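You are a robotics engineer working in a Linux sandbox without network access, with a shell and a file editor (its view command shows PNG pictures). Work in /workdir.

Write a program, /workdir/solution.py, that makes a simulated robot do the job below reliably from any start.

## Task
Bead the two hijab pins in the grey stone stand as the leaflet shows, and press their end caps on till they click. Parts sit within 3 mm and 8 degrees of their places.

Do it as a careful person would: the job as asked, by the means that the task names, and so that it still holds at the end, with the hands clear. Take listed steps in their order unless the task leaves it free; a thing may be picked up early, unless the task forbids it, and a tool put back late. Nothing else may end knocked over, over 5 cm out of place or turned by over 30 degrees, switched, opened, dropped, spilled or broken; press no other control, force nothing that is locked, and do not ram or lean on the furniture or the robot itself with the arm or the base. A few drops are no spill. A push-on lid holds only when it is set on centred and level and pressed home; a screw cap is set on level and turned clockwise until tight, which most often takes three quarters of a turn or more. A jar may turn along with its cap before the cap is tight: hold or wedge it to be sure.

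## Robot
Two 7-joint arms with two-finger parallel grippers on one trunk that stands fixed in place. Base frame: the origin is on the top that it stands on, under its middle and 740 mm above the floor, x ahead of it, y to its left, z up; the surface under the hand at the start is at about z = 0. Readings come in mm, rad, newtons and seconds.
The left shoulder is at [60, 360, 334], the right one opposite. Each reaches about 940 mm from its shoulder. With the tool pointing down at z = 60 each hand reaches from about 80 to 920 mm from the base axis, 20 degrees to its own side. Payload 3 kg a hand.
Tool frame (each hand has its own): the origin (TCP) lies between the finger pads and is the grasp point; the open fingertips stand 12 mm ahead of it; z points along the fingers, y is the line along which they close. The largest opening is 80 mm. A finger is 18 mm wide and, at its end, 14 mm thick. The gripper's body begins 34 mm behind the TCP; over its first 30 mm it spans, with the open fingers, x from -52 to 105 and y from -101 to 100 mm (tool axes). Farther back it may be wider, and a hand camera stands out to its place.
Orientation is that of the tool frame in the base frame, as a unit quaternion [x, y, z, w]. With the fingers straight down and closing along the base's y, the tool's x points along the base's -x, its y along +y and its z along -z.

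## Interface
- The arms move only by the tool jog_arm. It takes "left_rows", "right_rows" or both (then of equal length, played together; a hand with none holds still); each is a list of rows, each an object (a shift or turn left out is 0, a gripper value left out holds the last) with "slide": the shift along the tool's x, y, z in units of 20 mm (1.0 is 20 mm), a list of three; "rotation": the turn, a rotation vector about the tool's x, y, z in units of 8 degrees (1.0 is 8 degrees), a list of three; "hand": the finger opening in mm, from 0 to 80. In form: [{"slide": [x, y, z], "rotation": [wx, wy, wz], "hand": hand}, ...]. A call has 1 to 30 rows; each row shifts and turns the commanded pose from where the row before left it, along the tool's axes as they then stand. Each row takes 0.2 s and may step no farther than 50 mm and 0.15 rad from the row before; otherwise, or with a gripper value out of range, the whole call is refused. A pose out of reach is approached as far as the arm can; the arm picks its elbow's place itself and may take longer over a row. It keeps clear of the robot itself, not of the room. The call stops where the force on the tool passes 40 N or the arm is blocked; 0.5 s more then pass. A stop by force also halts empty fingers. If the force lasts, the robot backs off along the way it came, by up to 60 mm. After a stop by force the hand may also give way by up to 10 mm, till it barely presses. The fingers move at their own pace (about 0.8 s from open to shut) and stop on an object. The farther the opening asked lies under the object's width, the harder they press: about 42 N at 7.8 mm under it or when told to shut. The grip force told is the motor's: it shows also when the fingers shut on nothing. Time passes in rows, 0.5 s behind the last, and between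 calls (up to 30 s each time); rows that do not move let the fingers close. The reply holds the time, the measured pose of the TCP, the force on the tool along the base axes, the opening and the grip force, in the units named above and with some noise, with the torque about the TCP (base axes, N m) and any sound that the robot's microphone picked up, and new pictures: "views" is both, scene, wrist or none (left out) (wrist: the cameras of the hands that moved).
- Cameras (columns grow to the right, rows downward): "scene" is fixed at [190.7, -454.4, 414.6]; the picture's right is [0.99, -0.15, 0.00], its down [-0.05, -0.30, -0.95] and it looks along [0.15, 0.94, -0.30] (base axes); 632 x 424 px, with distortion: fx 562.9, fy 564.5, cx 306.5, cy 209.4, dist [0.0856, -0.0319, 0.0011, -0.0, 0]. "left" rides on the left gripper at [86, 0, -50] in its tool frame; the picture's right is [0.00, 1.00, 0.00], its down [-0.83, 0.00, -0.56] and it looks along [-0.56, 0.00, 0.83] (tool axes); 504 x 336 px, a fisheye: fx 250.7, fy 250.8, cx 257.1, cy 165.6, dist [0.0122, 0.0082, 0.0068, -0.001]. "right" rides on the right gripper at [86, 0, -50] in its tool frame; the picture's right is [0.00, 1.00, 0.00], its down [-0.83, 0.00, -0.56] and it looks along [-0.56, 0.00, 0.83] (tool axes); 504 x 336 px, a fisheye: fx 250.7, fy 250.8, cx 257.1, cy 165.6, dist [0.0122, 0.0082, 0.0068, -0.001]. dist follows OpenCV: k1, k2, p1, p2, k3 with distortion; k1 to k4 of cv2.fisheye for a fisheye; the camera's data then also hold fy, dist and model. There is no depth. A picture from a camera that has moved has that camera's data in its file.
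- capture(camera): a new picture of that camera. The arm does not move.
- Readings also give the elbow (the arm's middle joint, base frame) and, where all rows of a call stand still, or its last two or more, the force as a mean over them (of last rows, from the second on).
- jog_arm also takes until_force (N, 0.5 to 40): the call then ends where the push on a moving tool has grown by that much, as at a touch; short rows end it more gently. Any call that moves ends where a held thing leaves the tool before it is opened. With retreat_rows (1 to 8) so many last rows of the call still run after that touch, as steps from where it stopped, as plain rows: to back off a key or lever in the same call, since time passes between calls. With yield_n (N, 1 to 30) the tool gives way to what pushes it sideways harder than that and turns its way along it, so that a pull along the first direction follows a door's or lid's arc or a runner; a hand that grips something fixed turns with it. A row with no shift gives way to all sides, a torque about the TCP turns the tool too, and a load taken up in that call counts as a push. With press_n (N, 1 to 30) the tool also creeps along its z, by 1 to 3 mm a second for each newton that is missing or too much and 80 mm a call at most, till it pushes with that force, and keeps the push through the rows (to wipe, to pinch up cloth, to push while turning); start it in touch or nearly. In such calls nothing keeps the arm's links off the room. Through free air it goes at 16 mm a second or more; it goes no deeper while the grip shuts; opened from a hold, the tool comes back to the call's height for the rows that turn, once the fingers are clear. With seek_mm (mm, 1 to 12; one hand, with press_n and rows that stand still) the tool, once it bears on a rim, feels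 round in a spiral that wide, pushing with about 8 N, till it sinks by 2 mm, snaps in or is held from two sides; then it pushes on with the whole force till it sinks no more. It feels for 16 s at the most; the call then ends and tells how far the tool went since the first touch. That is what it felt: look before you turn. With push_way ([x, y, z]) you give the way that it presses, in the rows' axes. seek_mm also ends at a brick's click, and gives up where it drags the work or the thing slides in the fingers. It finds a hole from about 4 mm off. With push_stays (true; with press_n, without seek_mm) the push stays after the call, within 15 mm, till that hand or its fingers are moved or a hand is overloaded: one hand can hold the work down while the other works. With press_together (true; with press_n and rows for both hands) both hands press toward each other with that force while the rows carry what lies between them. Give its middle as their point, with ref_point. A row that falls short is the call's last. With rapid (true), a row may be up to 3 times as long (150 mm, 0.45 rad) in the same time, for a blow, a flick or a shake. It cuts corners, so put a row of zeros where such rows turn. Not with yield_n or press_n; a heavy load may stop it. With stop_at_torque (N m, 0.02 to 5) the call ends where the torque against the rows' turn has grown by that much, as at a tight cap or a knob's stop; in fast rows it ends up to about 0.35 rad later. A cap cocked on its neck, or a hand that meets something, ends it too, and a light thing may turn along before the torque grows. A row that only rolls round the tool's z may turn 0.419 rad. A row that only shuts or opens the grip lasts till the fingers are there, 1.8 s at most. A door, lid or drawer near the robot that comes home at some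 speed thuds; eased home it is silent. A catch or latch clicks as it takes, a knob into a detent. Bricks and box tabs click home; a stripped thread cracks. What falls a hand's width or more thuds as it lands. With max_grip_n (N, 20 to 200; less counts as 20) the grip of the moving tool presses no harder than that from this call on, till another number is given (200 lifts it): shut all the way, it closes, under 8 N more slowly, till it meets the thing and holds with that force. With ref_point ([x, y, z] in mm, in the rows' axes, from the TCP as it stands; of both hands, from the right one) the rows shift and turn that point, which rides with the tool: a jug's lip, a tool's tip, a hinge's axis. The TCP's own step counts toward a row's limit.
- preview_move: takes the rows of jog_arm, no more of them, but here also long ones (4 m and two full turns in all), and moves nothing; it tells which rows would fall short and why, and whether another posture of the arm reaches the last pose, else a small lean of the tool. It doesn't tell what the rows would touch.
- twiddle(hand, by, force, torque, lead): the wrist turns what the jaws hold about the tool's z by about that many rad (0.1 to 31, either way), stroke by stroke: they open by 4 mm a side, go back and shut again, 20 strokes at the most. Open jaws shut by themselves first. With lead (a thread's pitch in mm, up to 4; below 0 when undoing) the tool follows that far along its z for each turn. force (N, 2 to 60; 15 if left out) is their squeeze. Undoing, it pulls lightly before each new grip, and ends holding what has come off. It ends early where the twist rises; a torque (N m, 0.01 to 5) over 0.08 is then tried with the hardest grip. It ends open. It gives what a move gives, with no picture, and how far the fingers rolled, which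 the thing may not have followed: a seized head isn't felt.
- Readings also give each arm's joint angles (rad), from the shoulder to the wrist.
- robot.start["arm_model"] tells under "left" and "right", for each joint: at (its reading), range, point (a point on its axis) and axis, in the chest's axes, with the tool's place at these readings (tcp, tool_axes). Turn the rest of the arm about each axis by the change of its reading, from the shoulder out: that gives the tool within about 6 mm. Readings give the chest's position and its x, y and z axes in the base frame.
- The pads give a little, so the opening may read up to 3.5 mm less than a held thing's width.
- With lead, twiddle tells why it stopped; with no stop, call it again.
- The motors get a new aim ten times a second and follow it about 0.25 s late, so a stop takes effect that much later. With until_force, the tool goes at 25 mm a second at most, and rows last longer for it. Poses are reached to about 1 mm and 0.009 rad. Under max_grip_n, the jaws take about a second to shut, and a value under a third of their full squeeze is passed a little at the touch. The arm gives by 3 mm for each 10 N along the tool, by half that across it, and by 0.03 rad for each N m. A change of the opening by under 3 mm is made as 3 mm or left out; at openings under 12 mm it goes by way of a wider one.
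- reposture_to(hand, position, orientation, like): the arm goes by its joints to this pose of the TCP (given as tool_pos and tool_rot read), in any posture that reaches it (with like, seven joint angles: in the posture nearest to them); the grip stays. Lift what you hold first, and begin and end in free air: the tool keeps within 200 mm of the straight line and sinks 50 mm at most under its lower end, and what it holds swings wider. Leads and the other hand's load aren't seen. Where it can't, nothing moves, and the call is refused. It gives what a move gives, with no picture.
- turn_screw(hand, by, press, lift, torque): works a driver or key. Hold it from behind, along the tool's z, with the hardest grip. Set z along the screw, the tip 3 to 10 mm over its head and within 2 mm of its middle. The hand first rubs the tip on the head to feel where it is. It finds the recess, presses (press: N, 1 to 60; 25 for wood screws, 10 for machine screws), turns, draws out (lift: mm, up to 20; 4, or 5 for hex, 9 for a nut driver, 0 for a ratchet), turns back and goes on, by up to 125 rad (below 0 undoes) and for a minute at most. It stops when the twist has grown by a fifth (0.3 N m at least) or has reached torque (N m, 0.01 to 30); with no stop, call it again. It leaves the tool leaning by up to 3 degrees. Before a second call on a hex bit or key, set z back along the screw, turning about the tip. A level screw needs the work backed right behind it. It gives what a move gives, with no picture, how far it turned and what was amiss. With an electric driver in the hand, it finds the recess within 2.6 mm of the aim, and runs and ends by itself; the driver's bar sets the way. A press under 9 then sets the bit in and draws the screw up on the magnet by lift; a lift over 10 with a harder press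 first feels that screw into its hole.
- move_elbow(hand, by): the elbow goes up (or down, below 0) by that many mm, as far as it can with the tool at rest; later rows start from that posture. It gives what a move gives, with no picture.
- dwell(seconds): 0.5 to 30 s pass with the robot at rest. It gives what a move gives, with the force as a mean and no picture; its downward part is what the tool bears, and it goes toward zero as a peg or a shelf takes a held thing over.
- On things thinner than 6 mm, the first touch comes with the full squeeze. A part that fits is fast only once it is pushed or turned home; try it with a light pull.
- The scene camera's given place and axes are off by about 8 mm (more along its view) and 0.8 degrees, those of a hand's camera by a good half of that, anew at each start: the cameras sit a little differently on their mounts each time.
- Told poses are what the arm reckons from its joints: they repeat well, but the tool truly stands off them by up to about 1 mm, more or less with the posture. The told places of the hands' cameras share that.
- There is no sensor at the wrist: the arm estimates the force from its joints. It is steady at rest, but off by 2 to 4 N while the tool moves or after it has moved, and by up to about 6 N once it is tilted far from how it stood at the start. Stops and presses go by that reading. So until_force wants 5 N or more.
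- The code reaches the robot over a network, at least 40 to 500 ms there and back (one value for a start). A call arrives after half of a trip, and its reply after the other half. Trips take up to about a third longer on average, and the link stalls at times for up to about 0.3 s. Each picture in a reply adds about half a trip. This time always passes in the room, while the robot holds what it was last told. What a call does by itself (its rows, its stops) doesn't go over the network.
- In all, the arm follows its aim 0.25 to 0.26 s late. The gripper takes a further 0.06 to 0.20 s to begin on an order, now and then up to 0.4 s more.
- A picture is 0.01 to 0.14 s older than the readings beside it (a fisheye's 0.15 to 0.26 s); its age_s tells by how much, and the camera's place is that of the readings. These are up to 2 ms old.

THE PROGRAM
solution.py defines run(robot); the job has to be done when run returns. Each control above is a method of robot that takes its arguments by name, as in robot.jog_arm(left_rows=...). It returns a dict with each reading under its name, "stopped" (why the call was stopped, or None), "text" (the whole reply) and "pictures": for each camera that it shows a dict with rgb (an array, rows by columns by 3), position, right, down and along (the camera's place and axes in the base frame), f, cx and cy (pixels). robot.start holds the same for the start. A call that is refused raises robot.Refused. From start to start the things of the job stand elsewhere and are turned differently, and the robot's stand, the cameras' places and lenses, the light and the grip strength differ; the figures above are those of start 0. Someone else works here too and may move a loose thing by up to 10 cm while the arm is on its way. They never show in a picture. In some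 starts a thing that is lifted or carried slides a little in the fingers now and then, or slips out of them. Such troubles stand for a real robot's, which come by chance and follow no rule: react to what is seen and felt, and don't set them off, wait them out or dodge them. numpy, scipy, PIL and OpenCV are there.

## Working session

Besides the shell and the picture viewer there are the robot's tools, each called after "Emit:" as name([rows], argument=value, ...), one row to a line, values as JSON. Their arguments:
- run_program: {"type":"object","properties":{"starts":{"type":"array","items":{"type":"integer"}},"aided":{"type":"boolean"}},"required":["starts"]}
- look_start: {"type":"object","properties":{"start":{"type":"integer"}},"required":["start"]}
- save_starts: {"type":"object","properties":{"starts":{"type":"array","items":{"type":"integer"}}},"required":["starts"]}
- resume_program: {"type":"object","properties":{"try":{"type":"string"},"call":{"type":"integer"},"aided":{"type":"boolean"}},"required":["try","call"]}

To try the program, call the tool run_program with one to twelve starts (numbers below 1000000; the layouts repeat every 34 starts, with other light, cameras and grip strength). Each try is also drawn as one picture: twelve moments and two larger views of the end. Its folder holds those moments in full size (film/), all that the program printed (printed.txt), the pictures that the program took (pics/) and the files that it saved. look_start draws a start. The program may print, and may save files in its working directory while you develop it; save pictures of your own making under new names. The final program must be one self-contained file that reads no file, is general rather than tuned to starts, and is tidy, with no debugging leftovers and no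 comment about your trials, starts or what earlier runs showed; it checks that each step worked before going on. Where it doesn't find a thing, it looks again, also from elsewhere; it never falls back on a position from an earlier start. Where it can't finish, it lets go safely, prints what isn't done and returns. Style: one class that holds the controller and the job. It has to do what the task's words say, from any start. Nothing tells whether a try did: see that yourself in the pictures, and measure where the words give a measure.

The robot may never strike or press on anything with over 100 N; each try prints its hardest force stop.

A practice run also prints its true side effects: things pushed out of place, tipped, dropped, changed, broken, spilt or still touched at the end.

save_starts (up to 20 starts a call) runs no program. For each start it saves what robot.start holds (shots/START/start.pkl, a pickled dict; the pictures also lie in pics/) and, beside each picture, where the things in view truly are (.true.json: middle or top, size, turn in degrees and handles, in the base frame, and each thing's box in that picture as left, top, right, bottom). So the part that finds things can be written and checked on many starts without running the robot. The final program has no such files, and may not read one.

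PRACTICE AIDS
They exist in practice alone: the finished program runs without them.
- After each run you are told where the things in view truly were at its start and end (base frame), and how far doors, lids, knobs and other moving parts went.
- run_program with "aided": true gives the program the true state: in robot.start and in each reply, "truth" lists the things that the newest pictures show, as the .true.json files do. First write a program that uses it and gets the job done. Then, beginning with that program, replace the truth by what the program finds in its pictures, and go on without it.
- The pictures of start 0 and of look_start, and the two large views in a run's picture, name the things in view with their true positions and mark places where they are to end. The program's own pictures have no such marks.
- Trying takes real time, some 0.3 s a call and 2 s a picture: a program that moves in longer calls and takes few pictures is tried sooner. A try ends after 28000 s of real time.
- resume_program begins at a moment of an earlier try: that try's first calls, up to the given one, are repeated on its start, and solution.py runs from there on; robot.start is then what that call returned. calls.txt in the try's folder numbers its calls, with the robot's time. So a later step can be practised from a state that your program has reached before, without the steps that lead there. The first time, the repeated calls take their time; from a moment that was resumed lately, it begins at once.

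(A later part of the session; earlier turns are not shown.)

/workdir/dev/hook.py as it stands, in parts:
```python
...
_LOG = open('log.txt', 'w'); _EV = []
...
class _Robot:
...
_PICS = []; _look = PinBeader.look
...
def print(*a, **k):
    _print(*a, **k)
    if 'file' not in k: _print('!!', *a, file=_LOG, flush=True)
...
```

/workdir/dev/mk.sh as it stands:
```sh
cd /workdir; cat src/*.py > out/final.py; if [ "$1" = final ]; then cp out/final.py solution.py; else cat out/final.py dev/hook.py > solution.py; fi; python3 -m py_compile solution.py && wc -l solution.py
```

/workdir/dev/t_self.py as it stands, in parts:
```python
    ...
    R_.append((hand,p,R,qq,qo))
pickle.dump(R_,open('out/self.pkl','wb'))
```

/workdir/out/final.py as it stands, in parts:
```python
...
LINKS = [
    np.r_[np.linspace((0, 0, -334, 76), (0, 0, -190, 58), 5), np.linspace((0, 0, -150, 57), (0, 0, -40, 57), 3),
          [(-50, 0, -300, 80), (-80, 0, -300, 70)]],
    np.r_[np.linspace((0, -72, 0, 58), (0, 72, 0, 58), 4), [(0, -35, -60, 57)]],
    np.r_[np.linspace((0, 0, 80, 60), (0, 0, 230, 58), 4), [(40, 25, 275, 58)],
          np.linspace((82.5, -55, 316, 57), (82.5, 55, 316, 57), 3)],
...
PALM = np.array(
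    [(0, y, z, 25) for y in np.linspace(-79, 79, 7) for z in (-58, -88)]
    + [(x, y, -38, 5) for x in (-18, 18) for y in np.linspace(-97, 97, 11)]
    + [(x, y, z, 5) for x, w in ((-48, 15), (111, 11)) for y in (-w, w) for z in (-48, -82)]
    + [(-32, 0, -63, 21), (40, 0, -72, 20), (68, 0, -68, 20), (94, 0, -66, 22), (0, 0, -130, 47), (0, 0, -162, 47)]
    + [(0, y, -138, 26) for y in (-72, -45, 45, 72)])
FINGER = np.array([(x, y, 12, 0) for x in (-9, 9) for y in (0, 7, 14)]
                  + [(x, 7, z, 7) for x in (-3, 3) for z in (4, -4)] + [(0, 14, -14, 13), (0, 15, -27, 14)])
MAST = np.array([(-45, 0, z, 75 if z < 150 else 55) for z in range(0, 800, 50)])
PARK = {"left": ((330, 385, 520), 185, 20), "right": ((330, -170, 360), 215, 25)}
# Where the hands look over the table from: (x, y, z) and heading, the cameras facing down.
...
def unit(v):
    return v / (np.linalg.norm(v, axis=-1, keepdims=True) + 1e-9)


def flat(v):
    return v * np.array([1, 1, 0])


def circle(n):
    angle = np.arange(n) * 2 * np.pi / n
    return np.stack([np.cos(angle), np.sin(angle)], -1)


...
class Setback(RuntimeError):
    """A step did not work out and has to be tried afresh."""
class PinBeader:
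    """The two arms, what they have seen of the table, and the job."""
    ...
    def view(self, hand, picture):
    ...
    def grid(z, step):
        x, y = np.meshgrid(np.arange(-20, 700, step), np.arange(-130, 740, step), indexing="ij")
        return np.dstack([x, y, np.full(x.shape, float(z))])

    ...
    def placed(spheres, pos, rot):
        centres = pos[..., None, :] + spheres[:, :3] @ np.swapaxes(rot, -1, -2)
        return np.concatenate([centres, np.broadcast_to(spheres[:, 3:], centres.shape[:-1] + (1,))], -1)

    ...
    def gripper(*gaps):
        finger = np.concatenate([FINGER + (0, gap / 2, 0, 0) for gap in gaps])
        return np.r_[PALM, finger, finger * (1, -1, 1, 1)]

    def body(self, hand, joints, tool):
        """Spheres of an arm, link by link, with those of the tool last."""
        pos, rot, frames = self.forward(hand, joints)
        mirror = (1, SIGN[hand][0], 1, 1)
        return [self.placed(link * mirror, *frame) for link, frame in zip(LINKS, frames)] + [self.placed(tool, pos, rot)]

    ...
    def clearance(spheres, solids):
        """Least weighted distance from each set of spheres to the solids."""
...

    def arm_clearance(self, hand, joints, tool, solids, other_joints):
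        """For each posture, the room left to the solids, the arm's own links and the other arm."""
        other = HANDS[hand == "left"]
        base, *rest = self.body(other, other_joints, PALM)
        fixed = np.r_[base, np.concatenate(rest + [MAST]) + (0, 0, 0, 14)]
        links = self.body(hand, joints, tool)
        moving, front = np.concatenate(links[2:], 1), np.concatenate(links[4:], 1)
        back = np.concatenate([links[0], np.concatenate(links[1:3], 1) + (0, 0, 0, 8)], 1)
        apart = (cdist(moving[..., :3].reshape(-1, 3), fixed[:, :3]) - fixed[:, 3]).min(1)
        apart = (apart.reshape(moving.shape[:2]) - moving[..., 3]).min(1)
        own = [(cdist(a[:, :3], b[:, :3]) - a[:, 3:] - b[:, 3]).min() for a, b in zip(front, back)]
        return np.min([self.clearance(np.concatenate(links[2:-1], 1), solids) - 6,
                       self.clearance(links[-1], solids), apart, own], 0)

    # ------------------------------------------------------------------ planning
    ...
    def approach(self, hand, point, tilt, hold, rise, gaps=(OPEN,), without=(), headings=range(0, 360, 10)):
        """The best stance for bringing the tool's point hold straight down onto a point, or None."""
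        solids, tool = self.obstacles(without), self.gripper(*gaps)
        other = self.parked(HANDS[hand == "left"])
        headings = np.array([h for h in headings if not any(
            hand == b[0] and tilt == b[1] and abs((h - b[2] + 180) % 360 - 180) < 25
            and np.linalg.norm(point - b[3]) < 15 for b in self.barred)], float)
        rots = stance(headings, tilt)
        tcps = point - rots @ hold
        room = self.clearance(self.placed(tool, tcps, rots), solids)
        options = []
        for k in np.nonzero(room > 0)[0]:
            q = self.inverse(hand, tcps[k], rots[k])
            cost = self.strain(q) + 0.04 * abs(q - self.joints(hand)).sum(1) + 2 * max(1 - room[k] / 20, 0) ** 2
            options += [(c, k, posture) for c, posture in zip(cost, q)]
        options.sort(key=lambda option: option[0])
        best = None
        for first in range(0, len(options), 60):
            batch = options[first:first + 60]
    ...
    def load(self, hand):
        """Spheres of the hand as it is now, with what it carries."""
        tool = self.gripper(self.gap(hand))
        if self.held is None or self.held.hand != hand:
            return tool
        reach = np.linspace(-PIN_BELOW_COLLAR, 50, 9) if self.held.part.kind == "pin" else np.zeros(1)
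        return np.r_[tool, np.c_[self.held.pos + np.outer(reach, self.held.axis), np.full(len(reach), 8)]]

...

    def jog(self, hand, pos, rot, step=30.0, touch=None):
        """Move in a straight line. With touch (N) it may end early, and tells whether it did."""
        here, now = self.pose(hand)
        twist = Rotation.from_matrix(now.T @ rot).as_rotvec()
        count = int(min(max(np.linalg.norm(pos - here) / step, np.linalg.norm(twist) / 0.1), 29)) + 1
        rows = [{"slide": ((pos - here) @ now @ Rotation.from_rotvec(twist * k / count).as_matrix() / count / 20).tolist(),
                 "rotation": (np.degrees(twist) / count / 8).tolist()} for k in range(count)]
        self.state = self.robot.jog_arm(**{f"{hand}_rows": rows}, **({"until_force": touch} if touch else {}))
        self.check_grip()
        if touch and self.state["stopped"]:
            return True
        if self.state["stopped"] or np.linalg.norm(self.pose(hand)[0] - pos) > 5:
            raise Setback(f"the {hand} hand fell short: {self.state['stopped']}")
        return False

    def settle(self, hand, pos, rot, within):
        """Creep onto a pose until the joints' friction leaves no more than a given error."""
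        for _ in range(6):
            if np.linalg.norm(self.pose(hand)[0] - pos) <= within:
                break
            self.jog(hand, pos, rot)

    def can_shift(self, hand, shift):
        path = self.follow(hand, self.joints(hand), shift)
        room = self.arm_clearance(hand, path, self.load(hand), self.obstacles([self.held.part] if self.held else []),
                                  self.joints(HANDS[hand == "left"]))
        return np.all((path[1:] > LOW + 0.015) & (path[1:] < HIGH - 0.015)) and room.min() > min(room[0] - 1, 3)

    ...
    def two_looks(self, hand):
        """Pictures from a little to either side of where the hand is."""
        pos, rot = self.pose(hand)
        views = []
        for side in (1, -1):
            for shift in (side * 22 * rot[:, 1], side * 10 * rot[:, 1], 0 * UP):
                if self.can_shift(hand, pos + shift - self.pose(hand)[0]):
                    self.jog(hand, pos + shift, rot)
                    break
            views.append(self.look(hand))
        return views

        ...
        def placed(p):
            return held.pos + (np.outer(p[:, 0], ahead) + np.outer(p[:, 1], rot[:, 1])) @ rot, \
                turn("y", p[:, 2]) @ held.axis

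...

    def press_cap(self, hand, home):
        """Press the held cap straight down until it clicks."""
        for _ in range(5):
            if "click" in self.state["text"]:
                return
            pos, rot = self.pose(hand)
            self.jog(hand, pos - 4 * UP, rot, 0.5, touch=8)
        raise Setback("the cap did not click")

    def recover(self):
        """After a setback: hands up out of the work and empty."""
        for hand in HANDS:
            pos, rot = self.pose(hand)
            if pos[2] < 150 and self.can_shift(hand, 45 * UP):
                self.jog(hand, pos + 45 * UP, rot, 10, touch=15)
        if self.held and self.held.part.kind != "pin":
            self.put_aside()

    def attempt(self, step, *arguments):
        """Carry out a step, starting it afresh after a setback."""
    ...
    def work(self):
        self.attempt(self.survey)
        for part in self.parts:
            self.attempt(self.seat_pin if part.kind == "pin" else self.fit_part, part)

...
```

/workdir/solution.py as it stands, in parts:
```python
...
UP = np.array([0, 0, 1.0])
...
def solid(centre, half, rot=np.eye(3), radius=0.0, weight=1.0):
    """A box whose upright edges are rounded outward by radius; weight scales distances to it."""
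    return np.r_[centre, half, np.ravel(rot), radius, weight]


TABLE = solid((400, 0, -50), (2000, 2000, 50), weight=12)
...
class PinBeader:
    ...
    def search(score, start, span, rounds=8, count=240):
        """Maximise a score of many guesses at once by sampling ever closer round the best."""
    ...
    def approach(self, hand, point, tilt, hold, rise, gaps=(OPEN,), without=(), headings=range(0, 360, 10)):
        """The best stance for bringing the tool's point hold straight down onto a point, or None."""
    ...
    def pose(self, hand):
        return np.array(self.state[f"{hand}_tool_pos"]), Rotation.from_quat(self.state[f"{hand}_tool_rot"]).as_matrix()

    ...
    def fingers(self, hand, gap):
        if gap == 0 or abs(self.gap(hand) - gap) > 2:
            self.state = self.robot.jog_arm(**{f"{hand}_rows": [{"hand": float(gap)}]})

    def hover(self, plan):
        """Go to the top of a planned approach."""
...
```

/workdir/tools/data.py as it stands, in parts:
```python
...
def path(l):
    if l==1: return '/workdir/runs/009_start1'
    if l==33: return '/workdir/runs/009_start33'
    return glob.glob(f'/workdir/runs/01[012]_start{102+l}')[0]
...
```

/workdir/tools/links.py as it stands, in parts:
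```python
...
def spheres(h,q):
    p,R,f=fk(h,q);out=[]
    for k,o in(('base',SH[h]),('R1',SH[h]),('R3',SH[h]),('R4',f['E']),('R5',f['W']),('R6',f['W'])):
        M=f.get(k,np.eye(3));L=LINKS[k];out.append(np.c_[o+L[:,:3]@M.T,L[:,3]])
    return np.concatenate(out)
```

```bash
cd /workdir; cat > dev/t_self2.py <<'E'
import sys,pickle,re; sys.path.insert(0,'out')
from final import *
b=PinBeader(SimpleNamespace(start={}))
D=pickle.load(open('out/self.pkl','rb'))
import matplotlib; matplotlib.use('Agg'); import matplotlib.pyplot as P
fig,ax=P.subplots(1,3,figsize=(15,5))
for hand,p,R,qq,qo in D:
    if p[1]<130: continue
    S=b.placed(b.gripper(24),p,R); v=S[:,:2]-(60,360); r=np.hypot(*v.T)-S[:,3]; i=r.argmin()
    t=b.gripper(24)[i]; c='r' if t[0]>80 else 'b' if abs(t[1])>78 else 'g'
    ax[int(hand=='right')].plot(r[i],S[i,2],c+'o')
    if S[i,2]<110: ax[2].plot(*(unit(v[i])*r[i]),c+('x' if hand=='right' else 'o'))
for a in ax[:2]:
    B=LINKS[0][:8]; a.plot(B[:,3],B[:,2]+334,'k-'); a.set_xlim(50,140); a.grid()
ax[2].axis('equal'); ax[2].grid(); P.savefig('out/self.png',dpi=70)
E
python3 dev/t_self2.py
```

```text
Traceback (most recent call last):
  File "/workdir/dev/t_self2.py", line 5, in <module>
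    import matplotlib; matplotlib.use('Agg'); import matplotlib.pyplot as P
    ^^^^^^^^^^^^^^^^^
ModuleNotFoundError: No module named 'matplotlib'
```

```bash
cd /workdir; cat > dev/t_self2.py <<'E'
import sys,pickle,re; sys.path.insert(0,'out')
from final import *
b=PinBeader(SimpleNamespace(start={}))
D=pickle.load(open('out/self.pkl','rb'))
im=np.full((500,1200,3),255,np.uint8)
for k in (0,1):
    for r in range(60,141,10): cv2.line(im,(k*400+(r-50)*4,0),(k*400+(r-50)*4,500),(200,200,200)); cv2.putText(im,str(r),(k*400+(r-50)*4-10,495),0,.4,(0,0,0))
for z in range(0,241,40): cv2.line(im,(0,480-2*z),(800,480-2*z),(200,200,200)); cv2.putText(im,str(z),(0,480-2*z),0,.4,(0,0,0))
for r in (80,90,100,110): cv2.circle(im,(900,150),int(r*2.5),(200,200,200))
for hand,p,R,qq,qo in D:
    if p[1]<130: continue
    S=b.placed(b.gripper(24),p,R); v=S[:,:2]-(60,360); r=np.hypot(*v.T)-S[:,3]; i=r.argmin()
    t=b.gripper(24)[i]; c=(0,0,255) if t[0]>80 else (255,0,0) if abs(t[1])>78 else (0,160,0)
    if r[i]<145: cv2.circle(im,(int((hand=='right')*400+(r[i]-50)*4),int(480-2*S[i,2])),4,c,-1)
    if S[i,2]<110: w=unit(v[i])*r[i]*2.5; cv2.circle(im,(int(900+w[0]),int(150-w[1])),4,c,-1 if hand=='left' else 1)
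cv2.imwrite('out/self.png',im)
E
python3 dev/t_self2.py
```

```text
(no output)
```

View /workdir/out/self.png

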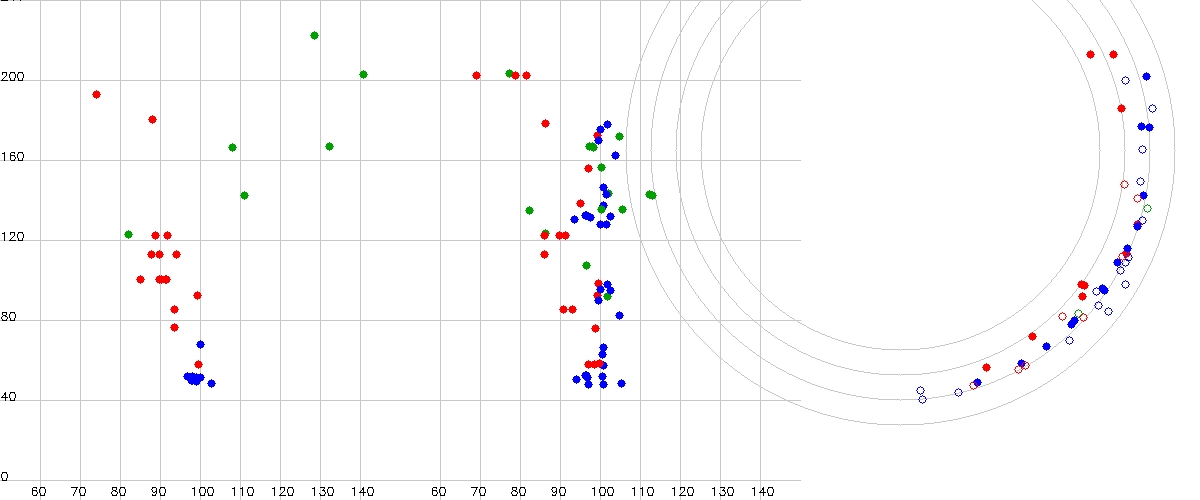

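```bash
cd /workdir; cat > dev/x2.py <<'E'

import pickle,re
def run(robot):
    b = PinBeader(robot); out=[]
    b.room=[TABLE, solid((500,0,0),(400,2000,110)), solid((0,1045,0),(2000,500,2000)), solid((1100,0,0),(500,2000,400))]
    f=open('prev.txt','w'); c=np.array([60,360,0.])
    for hand,az,tilt in [('right',-50,55),('right',-50,45),('right',-50,30),('right',-50,0),('right',-20,-25),('left',-40,55),('left',-40,-25)]:
        way=np.array([np.cos(np.radians(az)),np.sin(np.radians(az)),0]); p=c+way*250+190*UP
        plan=b.approach(hand,p,tilt,0*UP,1,headings=[az+180 if tilt>=0 else az])
        if not plan: print(hand,tilt,'no plan',file=f); continue
        try: b.hover(plan)
        except Setback as e: print(e,file=f); continue
        for gap in (80,0):
            b.fingers(hand,gap); pos,R=b.pose(hand); res=[]
            for off in (-110,-90,-70,-50,-25,0,25,50,70,90,110):
                side=np.cross(UP,way); p1=c+way*250+side*off+20*UP
                rows=[{'slide':((p1-pos)@R/20).tolist()}]+[{'slide':(-way*10@R/20).tolist()}]*24
                t=robot.preview_move(**{hand+'_rows':rows})['text']
                m=re.search(r'\(row (\d+): ([^;]*); short by ([\d.]+)',t)
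                if not m: res.append(f'{off}:free'); continue
                r,why,s=int(m[1]),m[2],float(m[3])
                res.append(f"{off}:{250-10*(r-1)+s:.0f}"+('' if 'body' in why else '('+why[:9]+')') if r>1 else f'{off}:--{why[:9]}')
            print(hand,tilt,gap,*res,file=f)
E
cat src/*.py dev/x2.py > solution.py; python3 - <<'E'
import sys,json,glob
sys.path.insert(0,'tools')
print(open('tools/data.py').read()[:1500])
print(open('dev/feas.py').read())
E
```

```text
import pickle,glob,numpy as np,sys
sys.path.insert(0,'/workdir/tools')
NAMES=['green','white','red','white','blue','pink','black','gold','silver']
def path(l):
    if l==1: return '/workdir/runs/009_start1'
    if l==33: return '/workdir/runs/009_start33'
    return glob.glob(f'/workdir/runs/01[012]_start{102+l}')[0]
def load(l):
    L=[e for e in pickle.load(open(path(l)+'/log.pkl','rb')) if e['cam']!='scene']
    T={}
    for e in L:
        for t in e['truth'] or []:
            k=(t['name'],)+tuple(t['centre'][:2])
            if not any(q[0]==k[0] and abs(q[1]-k[1])+abs(q[2]-k[2])<5 for q in T): T[k]=t
    return L,list(T.values())

import sys,time; sys.path[:0]=['/workdir/tools']
from data import load
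exec(open('/workdir/src/a_head.py').read()+open('/workdir/src/c_plan.py').read()+'''
    @staticmethod
    def fan(axis,n):
        a=unit(np.cross(axis,(.31,.57,.76))); b=np.cross(axis,a); c=circle(n)
        return a[...,None,:]*c[:,:1]+b[...,None,:]*c[:,1:]
    def joints(s,h): return s.parked(h)
''')
def world(l):
    L,T=load(l); s=PinBeader(); s.barred=[]; g=lambda n:[t for t in T if t['name']==n]
    row=max(t['centre'][1] for t in g('rolled hijab')); edge=row+575
    lf=max(g('leaflet'),key=lambda t:t['centre'][1]); R=turn('z',np.radians(lf['yaw']+90)); foot=flat(np.array(lf['centre']))-R[:,0]*96.5
    F=R@turn('y',np.radians(90-LEAFLET_SLOPE)); bd=g('bead board')[0]
    s.room=[solid((400,0,-50),(2000,2000,50),weight=12),solid((400,edge+WALL_GAP+500,0),(2000,500,2000)),solid(foot+F@(100,0,150),(100,213,200),F),
      solid((foot[0]+193+500,0,0),(500,2000,2000)),solid((foot[0]+190,row-510,0),(200,500,265)),solid((500,row-510,0),(300,500,70)),
      solid(flat(np.array(bd['centre'])),(110,57.5,5),turn('z',np.radians(bd['yaw'])),weight=12)]
    xs=[t['centre'][0] for t in g('rolled hijab')]
    s.room+=[solid((x,y,0),(0,0,94),radius=27) for x in set(xs) for y in (row,row-80)]
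    mk=lambda t,K:SimpleNamespace(pos=flat(np.array(t['centre'])),yaw=np.radians(t['yaw']),**K)
    s.stand=mk(g('pin stand')[0],STAND); s.block=mk(g('wooden block')[0],BLOCK)
    s.parts=[SimpleNamespace(kind='pin',colour='gold' if t['size'][2]>100 else 'silver',pos=flat(np.array(t['centre']))+50*UP,axis=UP) for t in g('hijab pin')]
    s.parts+=[SimpleNamespace(kind=t['name'][-4:].strip(),pos=np.array(t['centre']),axis=UP,colour='') for t in T if t['name'] in('bead','end cap')]
    return s
if __name__=='__main__':
  TS=(-15,0,15,25,35,45,60)
  f=lambda a:'  -' if a is None else '%3d'%min(a.cost*10,99)
  for l in range(int(sys.argv[1]),34,2):
    s=world(l); t0=time.time(); out=[]
    seat={c:s.stand.pos+turn('z',s.stand.yaw)@(k,0,52) for c,k in(('gold',-28),('silver',28))}
    for p in sorted(s.parts[:2],key=lambda p:p.colour):
        ok={}
        for h in HANDS:
          for t in TS:
            z=PIN_LENGTH[p.colour]-47-19; a=s.approach(h,p.pos+z*UP,t,np.zeros(3),62,24,[p]); b=a and s.approach(h,seat[p.colour]+z*UP,t,np.zeros(3),66,24,[p])
            if b: ok[h[0]+str(t)]=round(a.cost+b.cost,1)
        out.append(' '.join(f'{k}:{v}' for k,v in sorted(ok.items(),key=lambda k:k[1])[:2])+f'({len(ok)})'); p.pos=seat[p.colour]
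    TH={}
    for h in HANDS:
        for t in TS:
            r=[s.approach(h,p.pos+(PIN_LENGTH[p.colour]-47-22)*UP,t,s.pinch(t,3.8),50,24,[p]) for p in s.parts[:2]]
            if all(r): TH[h,t]=max(a.cost for a in r)
    o=[]
    for p in s.parts[2:]:
        c={}
        for h in HANDS:
            for t in TS:
                a=s.approach(h,p.pos,t,s.pinch(t,3.8),40,24,[p])
                if a: c[h,t]=a.cost
        d=[(c[k]+TH[k],k) for k in c if k in TH and 15<=k[1]<=45]
        o.append('%s%d:%.1f'%(min(d)[1][0][0],min(d)[1][1],min(d)[0]) if d else f"RELAY{[k[0][0]+str(k[1]) for k in c]}{p.pos}")
    print(l,'|',' | '.join(out),'| T',' '.join(f'{k[0][0]}{k[1]}:{v:.1f}' for k,v in sorted(TH.items(),key=lambda k:k[1]) if 15<=k[1]<=45)[:31],'|',' '.join(x for x in o if x[0]=='R' or float(x.split(':')[1])>2.2),round(time.time()-t0),flush=True)
```

Emit:
run_program(starts=[14], aided=true)

```text
start 14: the program ran to its end; ended at 146 s after 196 calls; force stops 0; side effects: none; picture: runs/019_start14/film.png
truly, at the start (base frame, mm): pin stand middle [286.0, 320.0, 26.0], turned 51.0 degrees; hijab pin middle [327.0, 175.0, 55.0], turned -82.0 degrees; bead middle [560.0, 452.0, 5.0], turned 86.0 degrees; bead middle [555.0, 129.0, 10.0], turned -95.0 degrees; bead middle [396.0, 426.0, 5.0], turned 12.0 degrees; bead middle [379.0, 274.0, 5.0], turned -72.0 degrees; hijab pin middle [375.0, 182.0, 50.0], turned -82.0 degrees; bead middle [370.0, 391.0, 5.0], turned -98.0 degrees; bead middle [349.0, 104.0, 5.0], turned 48.0 degrees; bead middle [400.0, 328.0, 5.0], turned 131.0 degrees; end cap middle [160.0, 386.0, 7.0], turned 7.0 degrees; end cap middle [412.0, 377.0, 7.0], turned -83.0 degrees; rolled hijab middle [437.0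, 0.0, 46.0], turned -115.0 degrees; leaflet middle [700.0, 320.0, 133.0], turned -89.0 degrees; bead board middle [502.0, 219.0, 3.0], turned -92.0 degrees; rolled hijab middle [437.0, -80.0, 46.0], turned 44.0 degrees
truly, at the end (base frame, mm): pin stand middle [286.0, 320.0, 26.0], turned 51.0 degrees; hijab pin middle [327.0, 175.0, 55.0], turned -82.0 degrees; bead middle [560.0, 452.0, 5.0], turned 86.0 degrees; bead middle [555.0, 129.0, 10.0], turned -95.0 degrees; bead middle [396.0, 426.0, 5.0], turned 12.0 degrees; bead middle [379.0, 274.0, 5.0], turned -72.0 degrees; hijab pin middle [375.0, 182.0, 50.0], turned -82.0 degrees; bead middle [370.0, 391.0, 5.0], turned -98.0 degrees; bead middle [349.0, 104.0, 5.0], turned 48.0 degrees; bead middle [400.0, 328.0, 5.0], turned 131.0 degrees; end cap middle [160.0, 386.0, 7.0], turned 7.0 degrees; end cap middle [412.0, 377.0, 7.0], turned -83.0 degrees; wooden block middle [351.0, 179.0, 25.0], turned 8.0 degrees; rolled hijab middle [277.0, 0.0, 46.0], turned 111.0 degrees; rolled hijab middle [357.0, 0.0, 46.0], turned 178.0 degrees; rolled hijab middle [437.0, 0.0, 46.0], turned -115.0 degrees
```

```bash
cd /workdir; cat runs/019_start14/prev.txt | cut -c1-260
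```

```text
right 55 80 -110:86 -90:95 -70:100 -50:111 -25:117 0:119 25:117 50:111 70:100 90:95 110:85
right 55 0 -110:82 -90:85 -70:100 -50:111 -25:117 0:119 25:117 50:111 70:99 90:84 110:82
right 45 80 -110:90 -90:100 -70:119 -50:131 -25:138 0:139 25:138 50:131 70:120 90:100 110:90
right 45 0 -110:90 -90:99 -70:119 -50:131 -25:138 0:139 25:138 50:131 70:120 90:100 110:90
right 30 80 -110:102 -90:126 -70:148 -50:159 -25:165 0:166 25:165 50:159 70:146 90:126 110:101
right 30 0 -110:102 -90:126 -70:148 -50:159 -25:165 0:166 25:165 50:159 70:146 90:126 110:101
right 0 80 -110:169 -90:175 -70:195 -50:206 -25:214 0:214 25:214 50:206 70:195(the arm w) 90:176 110:160(the arm w)
right 0 0 -110:169 -90:175 -70:195 -50:206 -25:214 0:214 25:214 50:206 70:195(the arm w) 90:176 110:160(the arm w)
right -25 80 -110:104 -90:105(the arm w) -70:120(the arm w) -50:129(the arm w) -25:133 0:134 25:132 50:125(the arm w) 70:114(the arm w) 90:105(the arm w) 110:102(the arm w)
right -25 0 -110:104 -90:105(the arm w) -70:120(the arm w) -50:129(the arm w) -25:133 0:134 25:132 50:125(the arm w) 70:114(the arm w) 90:105(the arm w) 110:102(the arm w)
left 55 80 -110:86 -90:96 -70:101 -50:112 -25:119 0:119 25:119 50:111 70:101 90:95 110:85
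left 55 0 -110:82 -90:85 -70:101 -50:112 -25:119 0:119 25:119 50:111 70:99 90:85 110:82
left -25 80 -110:110(joint 1, ) -90:121(joint 4, ) -70:137(joint 4, ) -50:150(joint 4, ) -25:161(joint 4, ) 0:170(joint 4, ) 25:184(joint 4 a) 50:178(joint 4 a) 70:166 90:155 110:138
left -25 0 -110:110(joint 1, ) -90:121(joint 4, ) -70:137(joint 4, ) -50:150(joint 4, ) -25:161(joint 4, ) 0:170(joint 4, ) 25:184(joint 4 a) 50:178(joint 4 a) 70:166 90:155 110:139
```

```bash
cd /workdir; cat > dev/t_self3.py <<'E'
import sys,pickle,re; sys.path.insert(0,'out')
from final import *
np.set_printoptions(precision=0,suppress=True,linewidth=200)
b=PinBeader(SimpleNamespace(start={}))
D=pickle.load(open('out/self.pkl','rb'))
G=np.r_[np.linspace((60,360,60,101),(60,360,140,101),5),np.linspace((60,360,200,75),(60,360,300,75),4)]
T=np.array([t for t in b.gripper(24) if t[0]<85 and t[3]>0]+[(91,0,-69,23)])
def d(A,B): return (cdist(A[:,:3],B[:,:3])-A[:,3:]-B[:,3]).min()
rows=[]
for hand,p,R,qq,qo in D:
    L=b.body(hand,qq,T)
    rows.append([hand=='right',*p,d(L[-1],G),d(L[5],G),d(L[4],G),d(L[-1],MAST),d(L[5],MAST),d(L[4],MAST),d(L[3],MAST),d(L[2],MAST)])
rows=np.array(rows)
m=np.abs(rows[:,4])<6; print(m.sum(),len(rows),np.percentile(rows[m,4],[0,10,50,90,100]))
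print('wrist vs G where hand limits',np.sort(rows[m,5])[:8],np.sort(rows[m,6])[:8],'mast',np.sort(rows[m,7:],0)[:4])
print(rows[~m][np.argsort(rows[~m][:,4])])
E
python3 dev/t_self3.py
```

```text
75 147 [-6. -5. -0.  3.  6.]
wrist vs G where hand limits [-1. -1.  1.  2.  2. 10. 11. 16.] [-31. -20.  -9.  -5.  -2.  -2.  -0.   3.] mast [[ 36.  71. -11.   6. -35.]
 [ 48.  72.  -5.   9. -21.]
 [ 54.  73.   1.  24. -10.]
 [ 60.  75.   7.  28.  -8.]]
[[  0. 224. 221.  10. -27.   0. -25. 133. 155. 218. 307. 286.]
 [  0. 264. 367.  10. -17.  14. -27. 294. 328. 238. 355. 272.]
 [  1. 172. 199.  10. -17.   0.  26. 152. 218.  96.  81.  22.]
 [  0. 223. 333.  10. -13.  14.  34. 243. 280. 193. 121.  37.]
 [  1. 112. 147.  10. -13.  21.  36.  83. 173.  85.  73.  25.]
 [  0. 246. 419.  10.  -8.  70.  11. 307. 349. 323. 380. 265.]
 [  1. 177. 295.  90.  -8.  70.  53. 262. 344. 207. 148.  60.]
 [  1. 178. 294.  10.  -8.  65.  50. 256. 334. 214. 151.  60.]
 [  0. 221. 410.  10.  -8.  76.  40. 326. 401. 322. 397. 268.]
 [  0. 170. 203.  10.  -7.  74.  16.  87.  59. 149. 136. 116.]
 [  0. 224. 325.  10.  -6.  80.  37. 208. 239. 210. 265. 186.]
 [  0. 125. 218.  10.  -6.  75.  71. 127. 215. 167. 236. 192.]
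 [  0. 241. 321.  10.  -6.  82.  34. 210. 222. 221. 274. 200.]
 [  1. 182. 274.  90.  -6.  51.  20. 213. 255. 115.  94.  45.]
 [  0. 230. 289.  10.  -6.  83.  35. 177. 173. 193. 238. 176.]
 [  1. 132. 195.  10.   6.  36. 130.  81. 140.  55. 149. 137.]
 [  0. 224. 411.  90.   7.  94.  51. 333. 413. 319. 306. 212.]
 [  1. 182. 320.  90.   7.  82.  60. 208. 255. 160. 115.  61.]
 [  0. 294. 300.  10.   8.  -8.  44. 243. 242. 308. 331. 268.]
 [  1. 166. 285.  90.  10.  82.  70. 205. 302. 188. 148.  74.]
 [  1. 274. 232.  10.  11. -11.  37. 207. 259. 156. 195. 143.]
 [  1. 297. 273.  10.  12. -12.  28. 241. 275. 172. 212. 162.]
 [  0. 268. 290.  10.  38.  39.  97. 256. 271. 231. 152.  66.]
 [  0. 312. 296.  90.  45.  17.  61. 270. 253. 324. 273. 191.]
 [  0. 286. 351.  90.  49. 101.  42. 301. 360. 267. 301. 213.]
 [  0. 134. 100.  90.  50.  53.  70.  20.  89.  81.  83. 187.]
 [  0. 269. 183.  90.  52.  65.  60. 175. 154. 204. 140. 121.]
 [  1. 141.  58.  10.  58.  11. 101.  13.  83.   2.  38.  24.]
 [  1.  83.  89.  10.  72. 130. 223.  21.  36. -53.  24.  49.]
 [  1.  88.  88.  10.  73. 133. 187. -13. -12. -19.  -6.  39.]
 [  1.  85. 109.  10.  73. 143. 212.  14.  85.  10. 153. 173.]
 [  0. 205. 163.  90.  78.  71. 151. 124. 191. 209. 180. 162.]
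 [  0. 182. 137.  90.  83.  78. 132.  85. 155. 185. 158. 152.]
 [  1.  74.  92.  10.  84. 161. 263.  -7.   5. -49. -10.  30.]
 [  0. 176. 202.  10.  86.  86. 169. 155. 139.  96.  61. 177.]
 [  1.  63.  72.  90.  89. 163. 227. -24. -37. -40.   5. 113.]
 [  0. 303. 279.  90.  91.  84. 164. 276. 296. 289. 233. 164.]
 [  1.  41.  66.  10.  92. 139. 203. -56.  29. -58.  24.  65.]
 [  1. 106.  93.  10.  93. 127. 209.   2.  54. -39.  30.  47.]
 [  1.  50.  80.  90.  93. 174. 255. -13.  60. -25. 127. 187.]
 [  1.  79.  52.  10.  94. 125. 169.  -9.  73.   4.  71.  79.]
 [  1. 158.  57.  10.  94. 142. 172.  -4. -12.  -8.  55.  82.]
 [  1.  86. 106.  10.  98. 160. 264.  -1. -20. -56. -60.  17.]
 [  1. 152.  56.  90.  99. 150. 202.   9. -14. -20.  37. 110.]
 [  1.  41.  60.  90. 100. 171. 268. -10.  -8. -61.  30. 128.]
 [  1.  55.  44.  10. 102. 150. 148. -23.  70.  33.  70.  75.]
 [  1.  48.  71.  90. 104. 192. 296. -21. -18. -14.  27. 115.]
 [  1.  41.  38.  90. 110. 162. 171. -19.  74.  17.  58. 113.]
 [  0. 104.  75.  90. 110. 135.  44.  47.  68. 127. 210. 259.]
 [  1.  82.  78.  90. 110. 152. 248.  -4.  30. -59.  36. 115.]
 [  1.  71.  94.  90. 111. 182. 289. -13. -36. -36. -10.  96.]
 [  1. 107.  42.  10. 113. 162. 214. -12. -18.   0.  23.  56.]
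 [  1.  57.  43.  90. 114. 139. 190. -11.  66. -18.  51. 116.]
 [  1.  80.  35.  90. 120. 180. 247. -26. -38. -28.  24. 128.]
 [  1.  75.  43.  10. 123. 176. 269. -10.  17. -38.  27.  60.]
 [  1.  93.  31.  10. 125. 113. 187. -11.  60. -18.  52.  65.]
 [  1. 139.  40.  10. 129. 187. 254.   1.  74.  -7.  66.  66.]
 [  1. 111.  34.  90. 129. 199. 288.  -8.  53. -19.  74. 138.]
 [  1.  46.  33.  90. 129. 198. 296. -22.  -3. -34.  48. 144.]
 [  1. 114.  98.  10. 133. 215. 180.  16. 104.  95. 112. 102.]
 [  1. 137.  94.  10. 139. 232. 221.  18.  79.  78.  67.  57.]
 [  1.  62.  24.  90. 143. 123. 209. -23.  44. -48.  34. 113.]
 [  1.  51.  22.  90. 145. 226. 202.   7.  97.  70.  94. 131.]
 [  1.  51.  22.  10. 146. 223. 173. -11.  76.  76. 106. 108.]
 [  1.  75.  74.  90. 152. 231. 202. -16.  87.  49.  69. 124.]
 [  1.  57.  21.  90. 152. 208. 307. -20.   4. -24.  57. 149.]
 [  1.  57.  22.  90. 156. 242. 213.   0.  79.  31.  71. 143.]
 [  1. 103.  76.  90. 156. 245. 243. -18.  64.  38.  50. 115.]
 [  1.  64.  24.  10. 156. 236. 176. -13.  65.  45.  86. 112.]
 [  1. 129.  37.  10. 158. 187. 260.  26.  64. -12.  60.  66.]
 [  1. 144.  40.  10. 178. 187. 251.  16.  78.  -6.  67.  66.]
 [  1. 105.  32.  90. 178. 200. 292. -16.  46. -22.  70. 139.]]
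```

```bash
cd /workdir; python3 - <<'E'
def sub(p,a,b,n=1):
    s=open(p).read(); assert a in s,(p,a); open(p,'w').write(s.replace(a,b) if n==0 else s.replace(a,b,n))
A='src/a_head.py'; C='src/c_plan.py'; D='src/d_move.py'; F='src/f_job.py'
sub(A,'''    + [(x, y, z, 5) for x, w in ((-48, 15), (111, 11)) for y in (-w, w) for z in (-48, -82)]
    + [(-32, 0, -63, 21), (40, 0, -72, 20), (68, 0, -68, 20), (94, 0, -66, 22), (0, 0, -130, 47), (0, 0, -162, 47)]
''','''    + [(-48, y, z, 5) for y in (-15, 15) for z in (-48, -82)]
    + [(x, y, z, 0) for x, z in ((106, -41), (116, -58), (116, -86)) for y in (-16, 16)]
    + [(-32, 0, -63, 21), (40, 0, -72, 20), (68, 0, -68, 20), (91, 0, -69, 23), (0, 0, -130, 47), (0, 0, -162, 47)]
''')
sub(A,'''MAST = np.array([(-45, 0, z, 75 if z < 150 else 55) for z in range(0, 800, 50)])
''','''# The robot will not bring an arm into these spheres round its mast and its two bases.
KEEP_OUT = np.array([(-45, 0, z, 92 if z < 150 else 72) for z in range(0, 800, 50)]
                    + [(60, y, z, 101 if z < 150 else 75) for y in (-360, 360) for z in (60, 85, 115, 140, 200, 240, 280)])
''')
sub(C,'''        base, *rest = self.body(other, other_joints, PALM)
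        fixed = np.r_[base, np.concatenate(rest + [MAST]) + (0, 0, 0, 14)]
        links = self.body(hand, joints, tool)
        moving, front = np.concatenate(links[2:], 1), np.concatenate(links[4:], 1)
        back = np.concatenate([links[0], np.concatenate(links[1:3], 1) + (0, 0, 0, 8)], 1)
        apart = (cdist(moving[..., :3].reshape(-1, 3), fixed[:, :3]) - fixed[:, 3]).min(1)
        apart = (apart.reshape(moving.shape[:2]) - moving[..., 3]).min(1)
        own = [(cdist(a[:, :3], b[:, :3]) - a[:, 3:] - b[:, 3]).min() for a, b in zip(front, back)]
        return np.min([self.clearance(np.concatenate(links[2:-1], 1), solids) - 6,
                       self.clearance(links[-1], solids), apart, own], 0)
''','''        links = self.body(hand, joints, tool)
        front = np.concatenate([*links[4:-1], links[-1][:, tool[:, 3] > 0]], 1)
        own = [self.apart(a, b) - 16 for a, b in zip(front, np.concatenate(links[1:3], 1))]
        return np.min([self.clearance(np.concatenate(links[2:-1], 1), solids) - 6, self.clearance(links[-1], solids),
                       self.apart(np.concatenate([links[3], front], 1), KEEP_OUT), own,
                       self.apart(np.concatenate(links[2:], 1), np.concatenate(self.body(other, other_joints, PALM)[1:])) - 14], 0)
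''')
sub(C,'''    def arm_clearance(self''','''    @staticmethod
    def apart(spheres, others):
        """Least distance from each set of spheres to some other spheres."""
        least = (cdist(spheres[..., :3].reshape(-1, 3), others[:, :3]) - others[:, 3]).min(1)
        return (least.reshape(spheres.shape[:-1]) - spheres[..., 3]).min(-1)

    def arm_clearance(self''')
sub(C,'''        room = self.clearance(self.placed(tool, tcps, rots), solids)
''','''        spheres = self.placed(tool, tcps, rots)
        room = np.minimum(self.clearance(spheres, solids), self.apart(spheres[:, tool[:, 3] > 0], KEEP_OUT))
''')
sub(D,'''                if self.can_shift(hand, pos + shift - self.pose(hand)[0]):
                    self.jog(hand, pos + shift, rot)
                    break
''','''                if self.can_shift(hand, pos + shift - self.pose(hand)[0]):
                    self.jog(hand, pos + shift, rot, slack=50)
                    break
''')
sub(D,"def jog(self, hand, pos, rot, step=30.0, touch=None):","def jog(self, hand, pos, rot, step=30.0, touch=None, slack=5):")
sub(D,"np.linalg.norm(self.pose(hand)[0] - pos) > 5:","np.linalg.norm(self.pose(hand)[0] - pos) > slack:")
sub(F,'''            for _ in range(6):
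                pos, rot = self.pose(hand)
                miss = flat(aim - pos - rot @ mouth)
                if np.linalg.norm(miss) < 0.25:
                    break
                self.jog(hand, pos + miss, rot)
''','''            for _ in range(5):
                pos, rot = self.pose(hand)
                miss = flat(aim - pos - rot @ mouth)
                if np.linalg.norm(miss) < 0.45:
                    break
                self.jog(hand, pos + 0.6 * miss, rot)
''')
s=open(F).read(); i=s.index('    def press_cap'); j=s.index('    def recover')
s=s[:i]+'''    def press_cap(self, hand, home):
        """Press the held cap straight down, ever harder, until it clicks."""
        for force in (8, 14, 21, 29):
            if "click" in self.state["text"]:
                return
            down = -UP @ self.pose(hand)[1]
            self.state = self.robot.jog_arm(**{f"{hand}_rows": [{}] * 10}, press_n=force, push_way=down.tolist())
        if "click" not in self.state["text"]:
            raise Setback("the cap did not click")

'''+s[j:]
open(F,'w').write(s)
H='dev/hook.py'
s=open(H).read(); i=s.index('def run(robot):')
s=s[:i]+'''import io as _io, os as _os
_SNAP = {}
class _P(_pk.Pickler):
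    def persistent_id(s, o): return o.idx if isinstance(o, SimpleNamespace) and hasattr(o, 'rgb') else None
_attempt = PinBeader.attempt
def _att(s, step, *a):
    if a and (_SKIP and any(a[0] is s.parts[k] for k in _SKIP)): return
    f = _io.BytesIO(); _P(f).dump({k: v for k, v in vars(s).items() if k not in ('robot', 'state')}); _SNAP[s.robot.n] = f.getvalue()
    return _attempt(s, step, *a)
PinBeader.attempt = _att
def run(robot):
    t = _tm.process_time(); b = PinBeader(_Robot(robot))
    if _RESUME:
        pics, _, _, gain, snap = _pk.load(open(f'/workdir/runs/{_RESUME[0]}/log.pkl', 'rb')); b.gain = gain; cache = {}
        _PICS.extend(pics); b.robot.n = _RESUME[1]
        class U(_pk.Unpickler):
            def persistent_load(s, i):
                if i not in cache: cache[i] = b.view(*pics[i][:2]); cache[i].idx = i
                return cache[i]
        vars(b).update(U(_io.BytesIO(snap[_RESUME[1]])).load())
    try: b.run()
    except Exception: print(_tb.format_exc()[-900:])
    print('cpu %.0f' % (_tm.process_time() - t)); _LOG.flush()
    _pk.dump((_PICS, _EV, b.mount, b.gain, _SNAP), open('log.pkl', 'wb'))
_RESUME = _SKIP = None
'''
open(H,'w').write(s)
sub(F,'''        self.attempt(self.survey)
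        for part in self.parts:
            self.attempt(''','''        if self.stand is None:
            self.attempt(self.survey)
        for part in self.parts:
            if not part.done:
                self.attempt(''')
open('dev/mk.sh','w').write('''cd /workdir; cat src/*.py > out/final.py; if [ "$1" = final ]; then cp out/final.py solution.py; else cat out/final.py dev/hook.py > solution.py; echo "$1" >> solution.py; fi; python3 -m py_compile solution.py && wc -l solution.py
''')
E
sh dev/mk.sh
```

```text
1413 solution.py
```

Emit:
run_program(starts=[17], aided=true)

```text
start 17: the program ran to its end; ended at 620 s after 534 calls; force stops 0; side effects: none; picture: runs/020_start17/film.png
truly, at the start (base frame, mm): pin stand middle [277.0, 276.0, 26.0], turned -157.0 degrees; hijab pin middle [235.0, 95.0, 55.0], turned -88.0 degrees; bead middle [289.0, 174.0, 5.0], turned -117.0 degrees; bead middle [362.0, 423.0, 5.0], turned -46.0 degrees; bead middle [188.0, 231.0, 5.0], turned -39.0 degrees; bead middle [455.0, 155.0, 10.0], turned 134.0 degrees; hijab pin middle [283.0, 97.0, 50.0], turned -88.0 degrees; bead middle [326.0, 187.0, 5.0], turned -1.0 degrees; bead middle [423.0, 67.0, 5.0], turned -121.0 degrees; bead middle [500.0, 103.0, 5.0], turned -99.0 degrees; end cap middle [281.0, 349.0, 7.0], turned 115.0 degrees; end cap middle [415.0, 414.0, 7.0], turned -176.0 degrees; leaflet middle [636.0, 196.0, 133.0], turned -92.0 degrees; rolled hijab middle [387.0, -50.0, 46.0], turned -115.0 degrees; bead board middle [440.0, 238.0, 3.0], turned -91.0 degrees; rolled hijab middle [387.0, -130.0, 46.0], turned 44.0 degrees
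truly, at the end (base frame, mm): pin stand middle [277.0, 276.0, 26.0], turned -157.0 degrees; hijab pin middle [303.0, 288.0, 57.0], turned 147.0 degrees; bead middle [303.0, 288.0, 66.0], turned 40.0 degrees; bead middle [303.0, 287.0, 76.0], turned -66.0 degrees; bead middle [302.0, 288.0, 86.0], turned 57.0 degrees; bead middle [455.0, 155.0, 10.0], turned 134.0 degrees; hijab pin middle [251.0, 265.0, 52.0], turned 118.0 degrees; bead middle [251.0, 265.0, 66.0], turned 88.0 degrees; bead middle [252.0, 265.0, 76.0], turned 100.0 degrees; bead middle [338.0, 440.0, 7.0], turned -51.0 degrees; end cap middle [240.0, 413.0, 7.0], turned 99.0 degrees; end cap middle [415.0, 414.0, 7.0], turned -176.0 degrees; rolled hijab middle [307.0, -130.0, 46.0], turned -23.0 degrees; rolled hijab middle [387.0, -130.0, 46.0], turned 44.0 degrees; rolled hijab middle [227.0, -130.0, 46.0], turned -90.0 degrees; rolled hijab middle [307.0, -50.0, 46.0], turned 178.0 degrees
Setback: the black bead did not go on.
Setback: the black bead slipped from the fingers.
Setback: the fingers did not close on the black bead.
Setback: the black bead did not go on.
Setback: the fingers did not close on the black bead.
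Giving up: a step keeps failing.
Not done: black bead (silver), white bead (gold), gold cap (gold), silver cap (silver)
cpu 43
```

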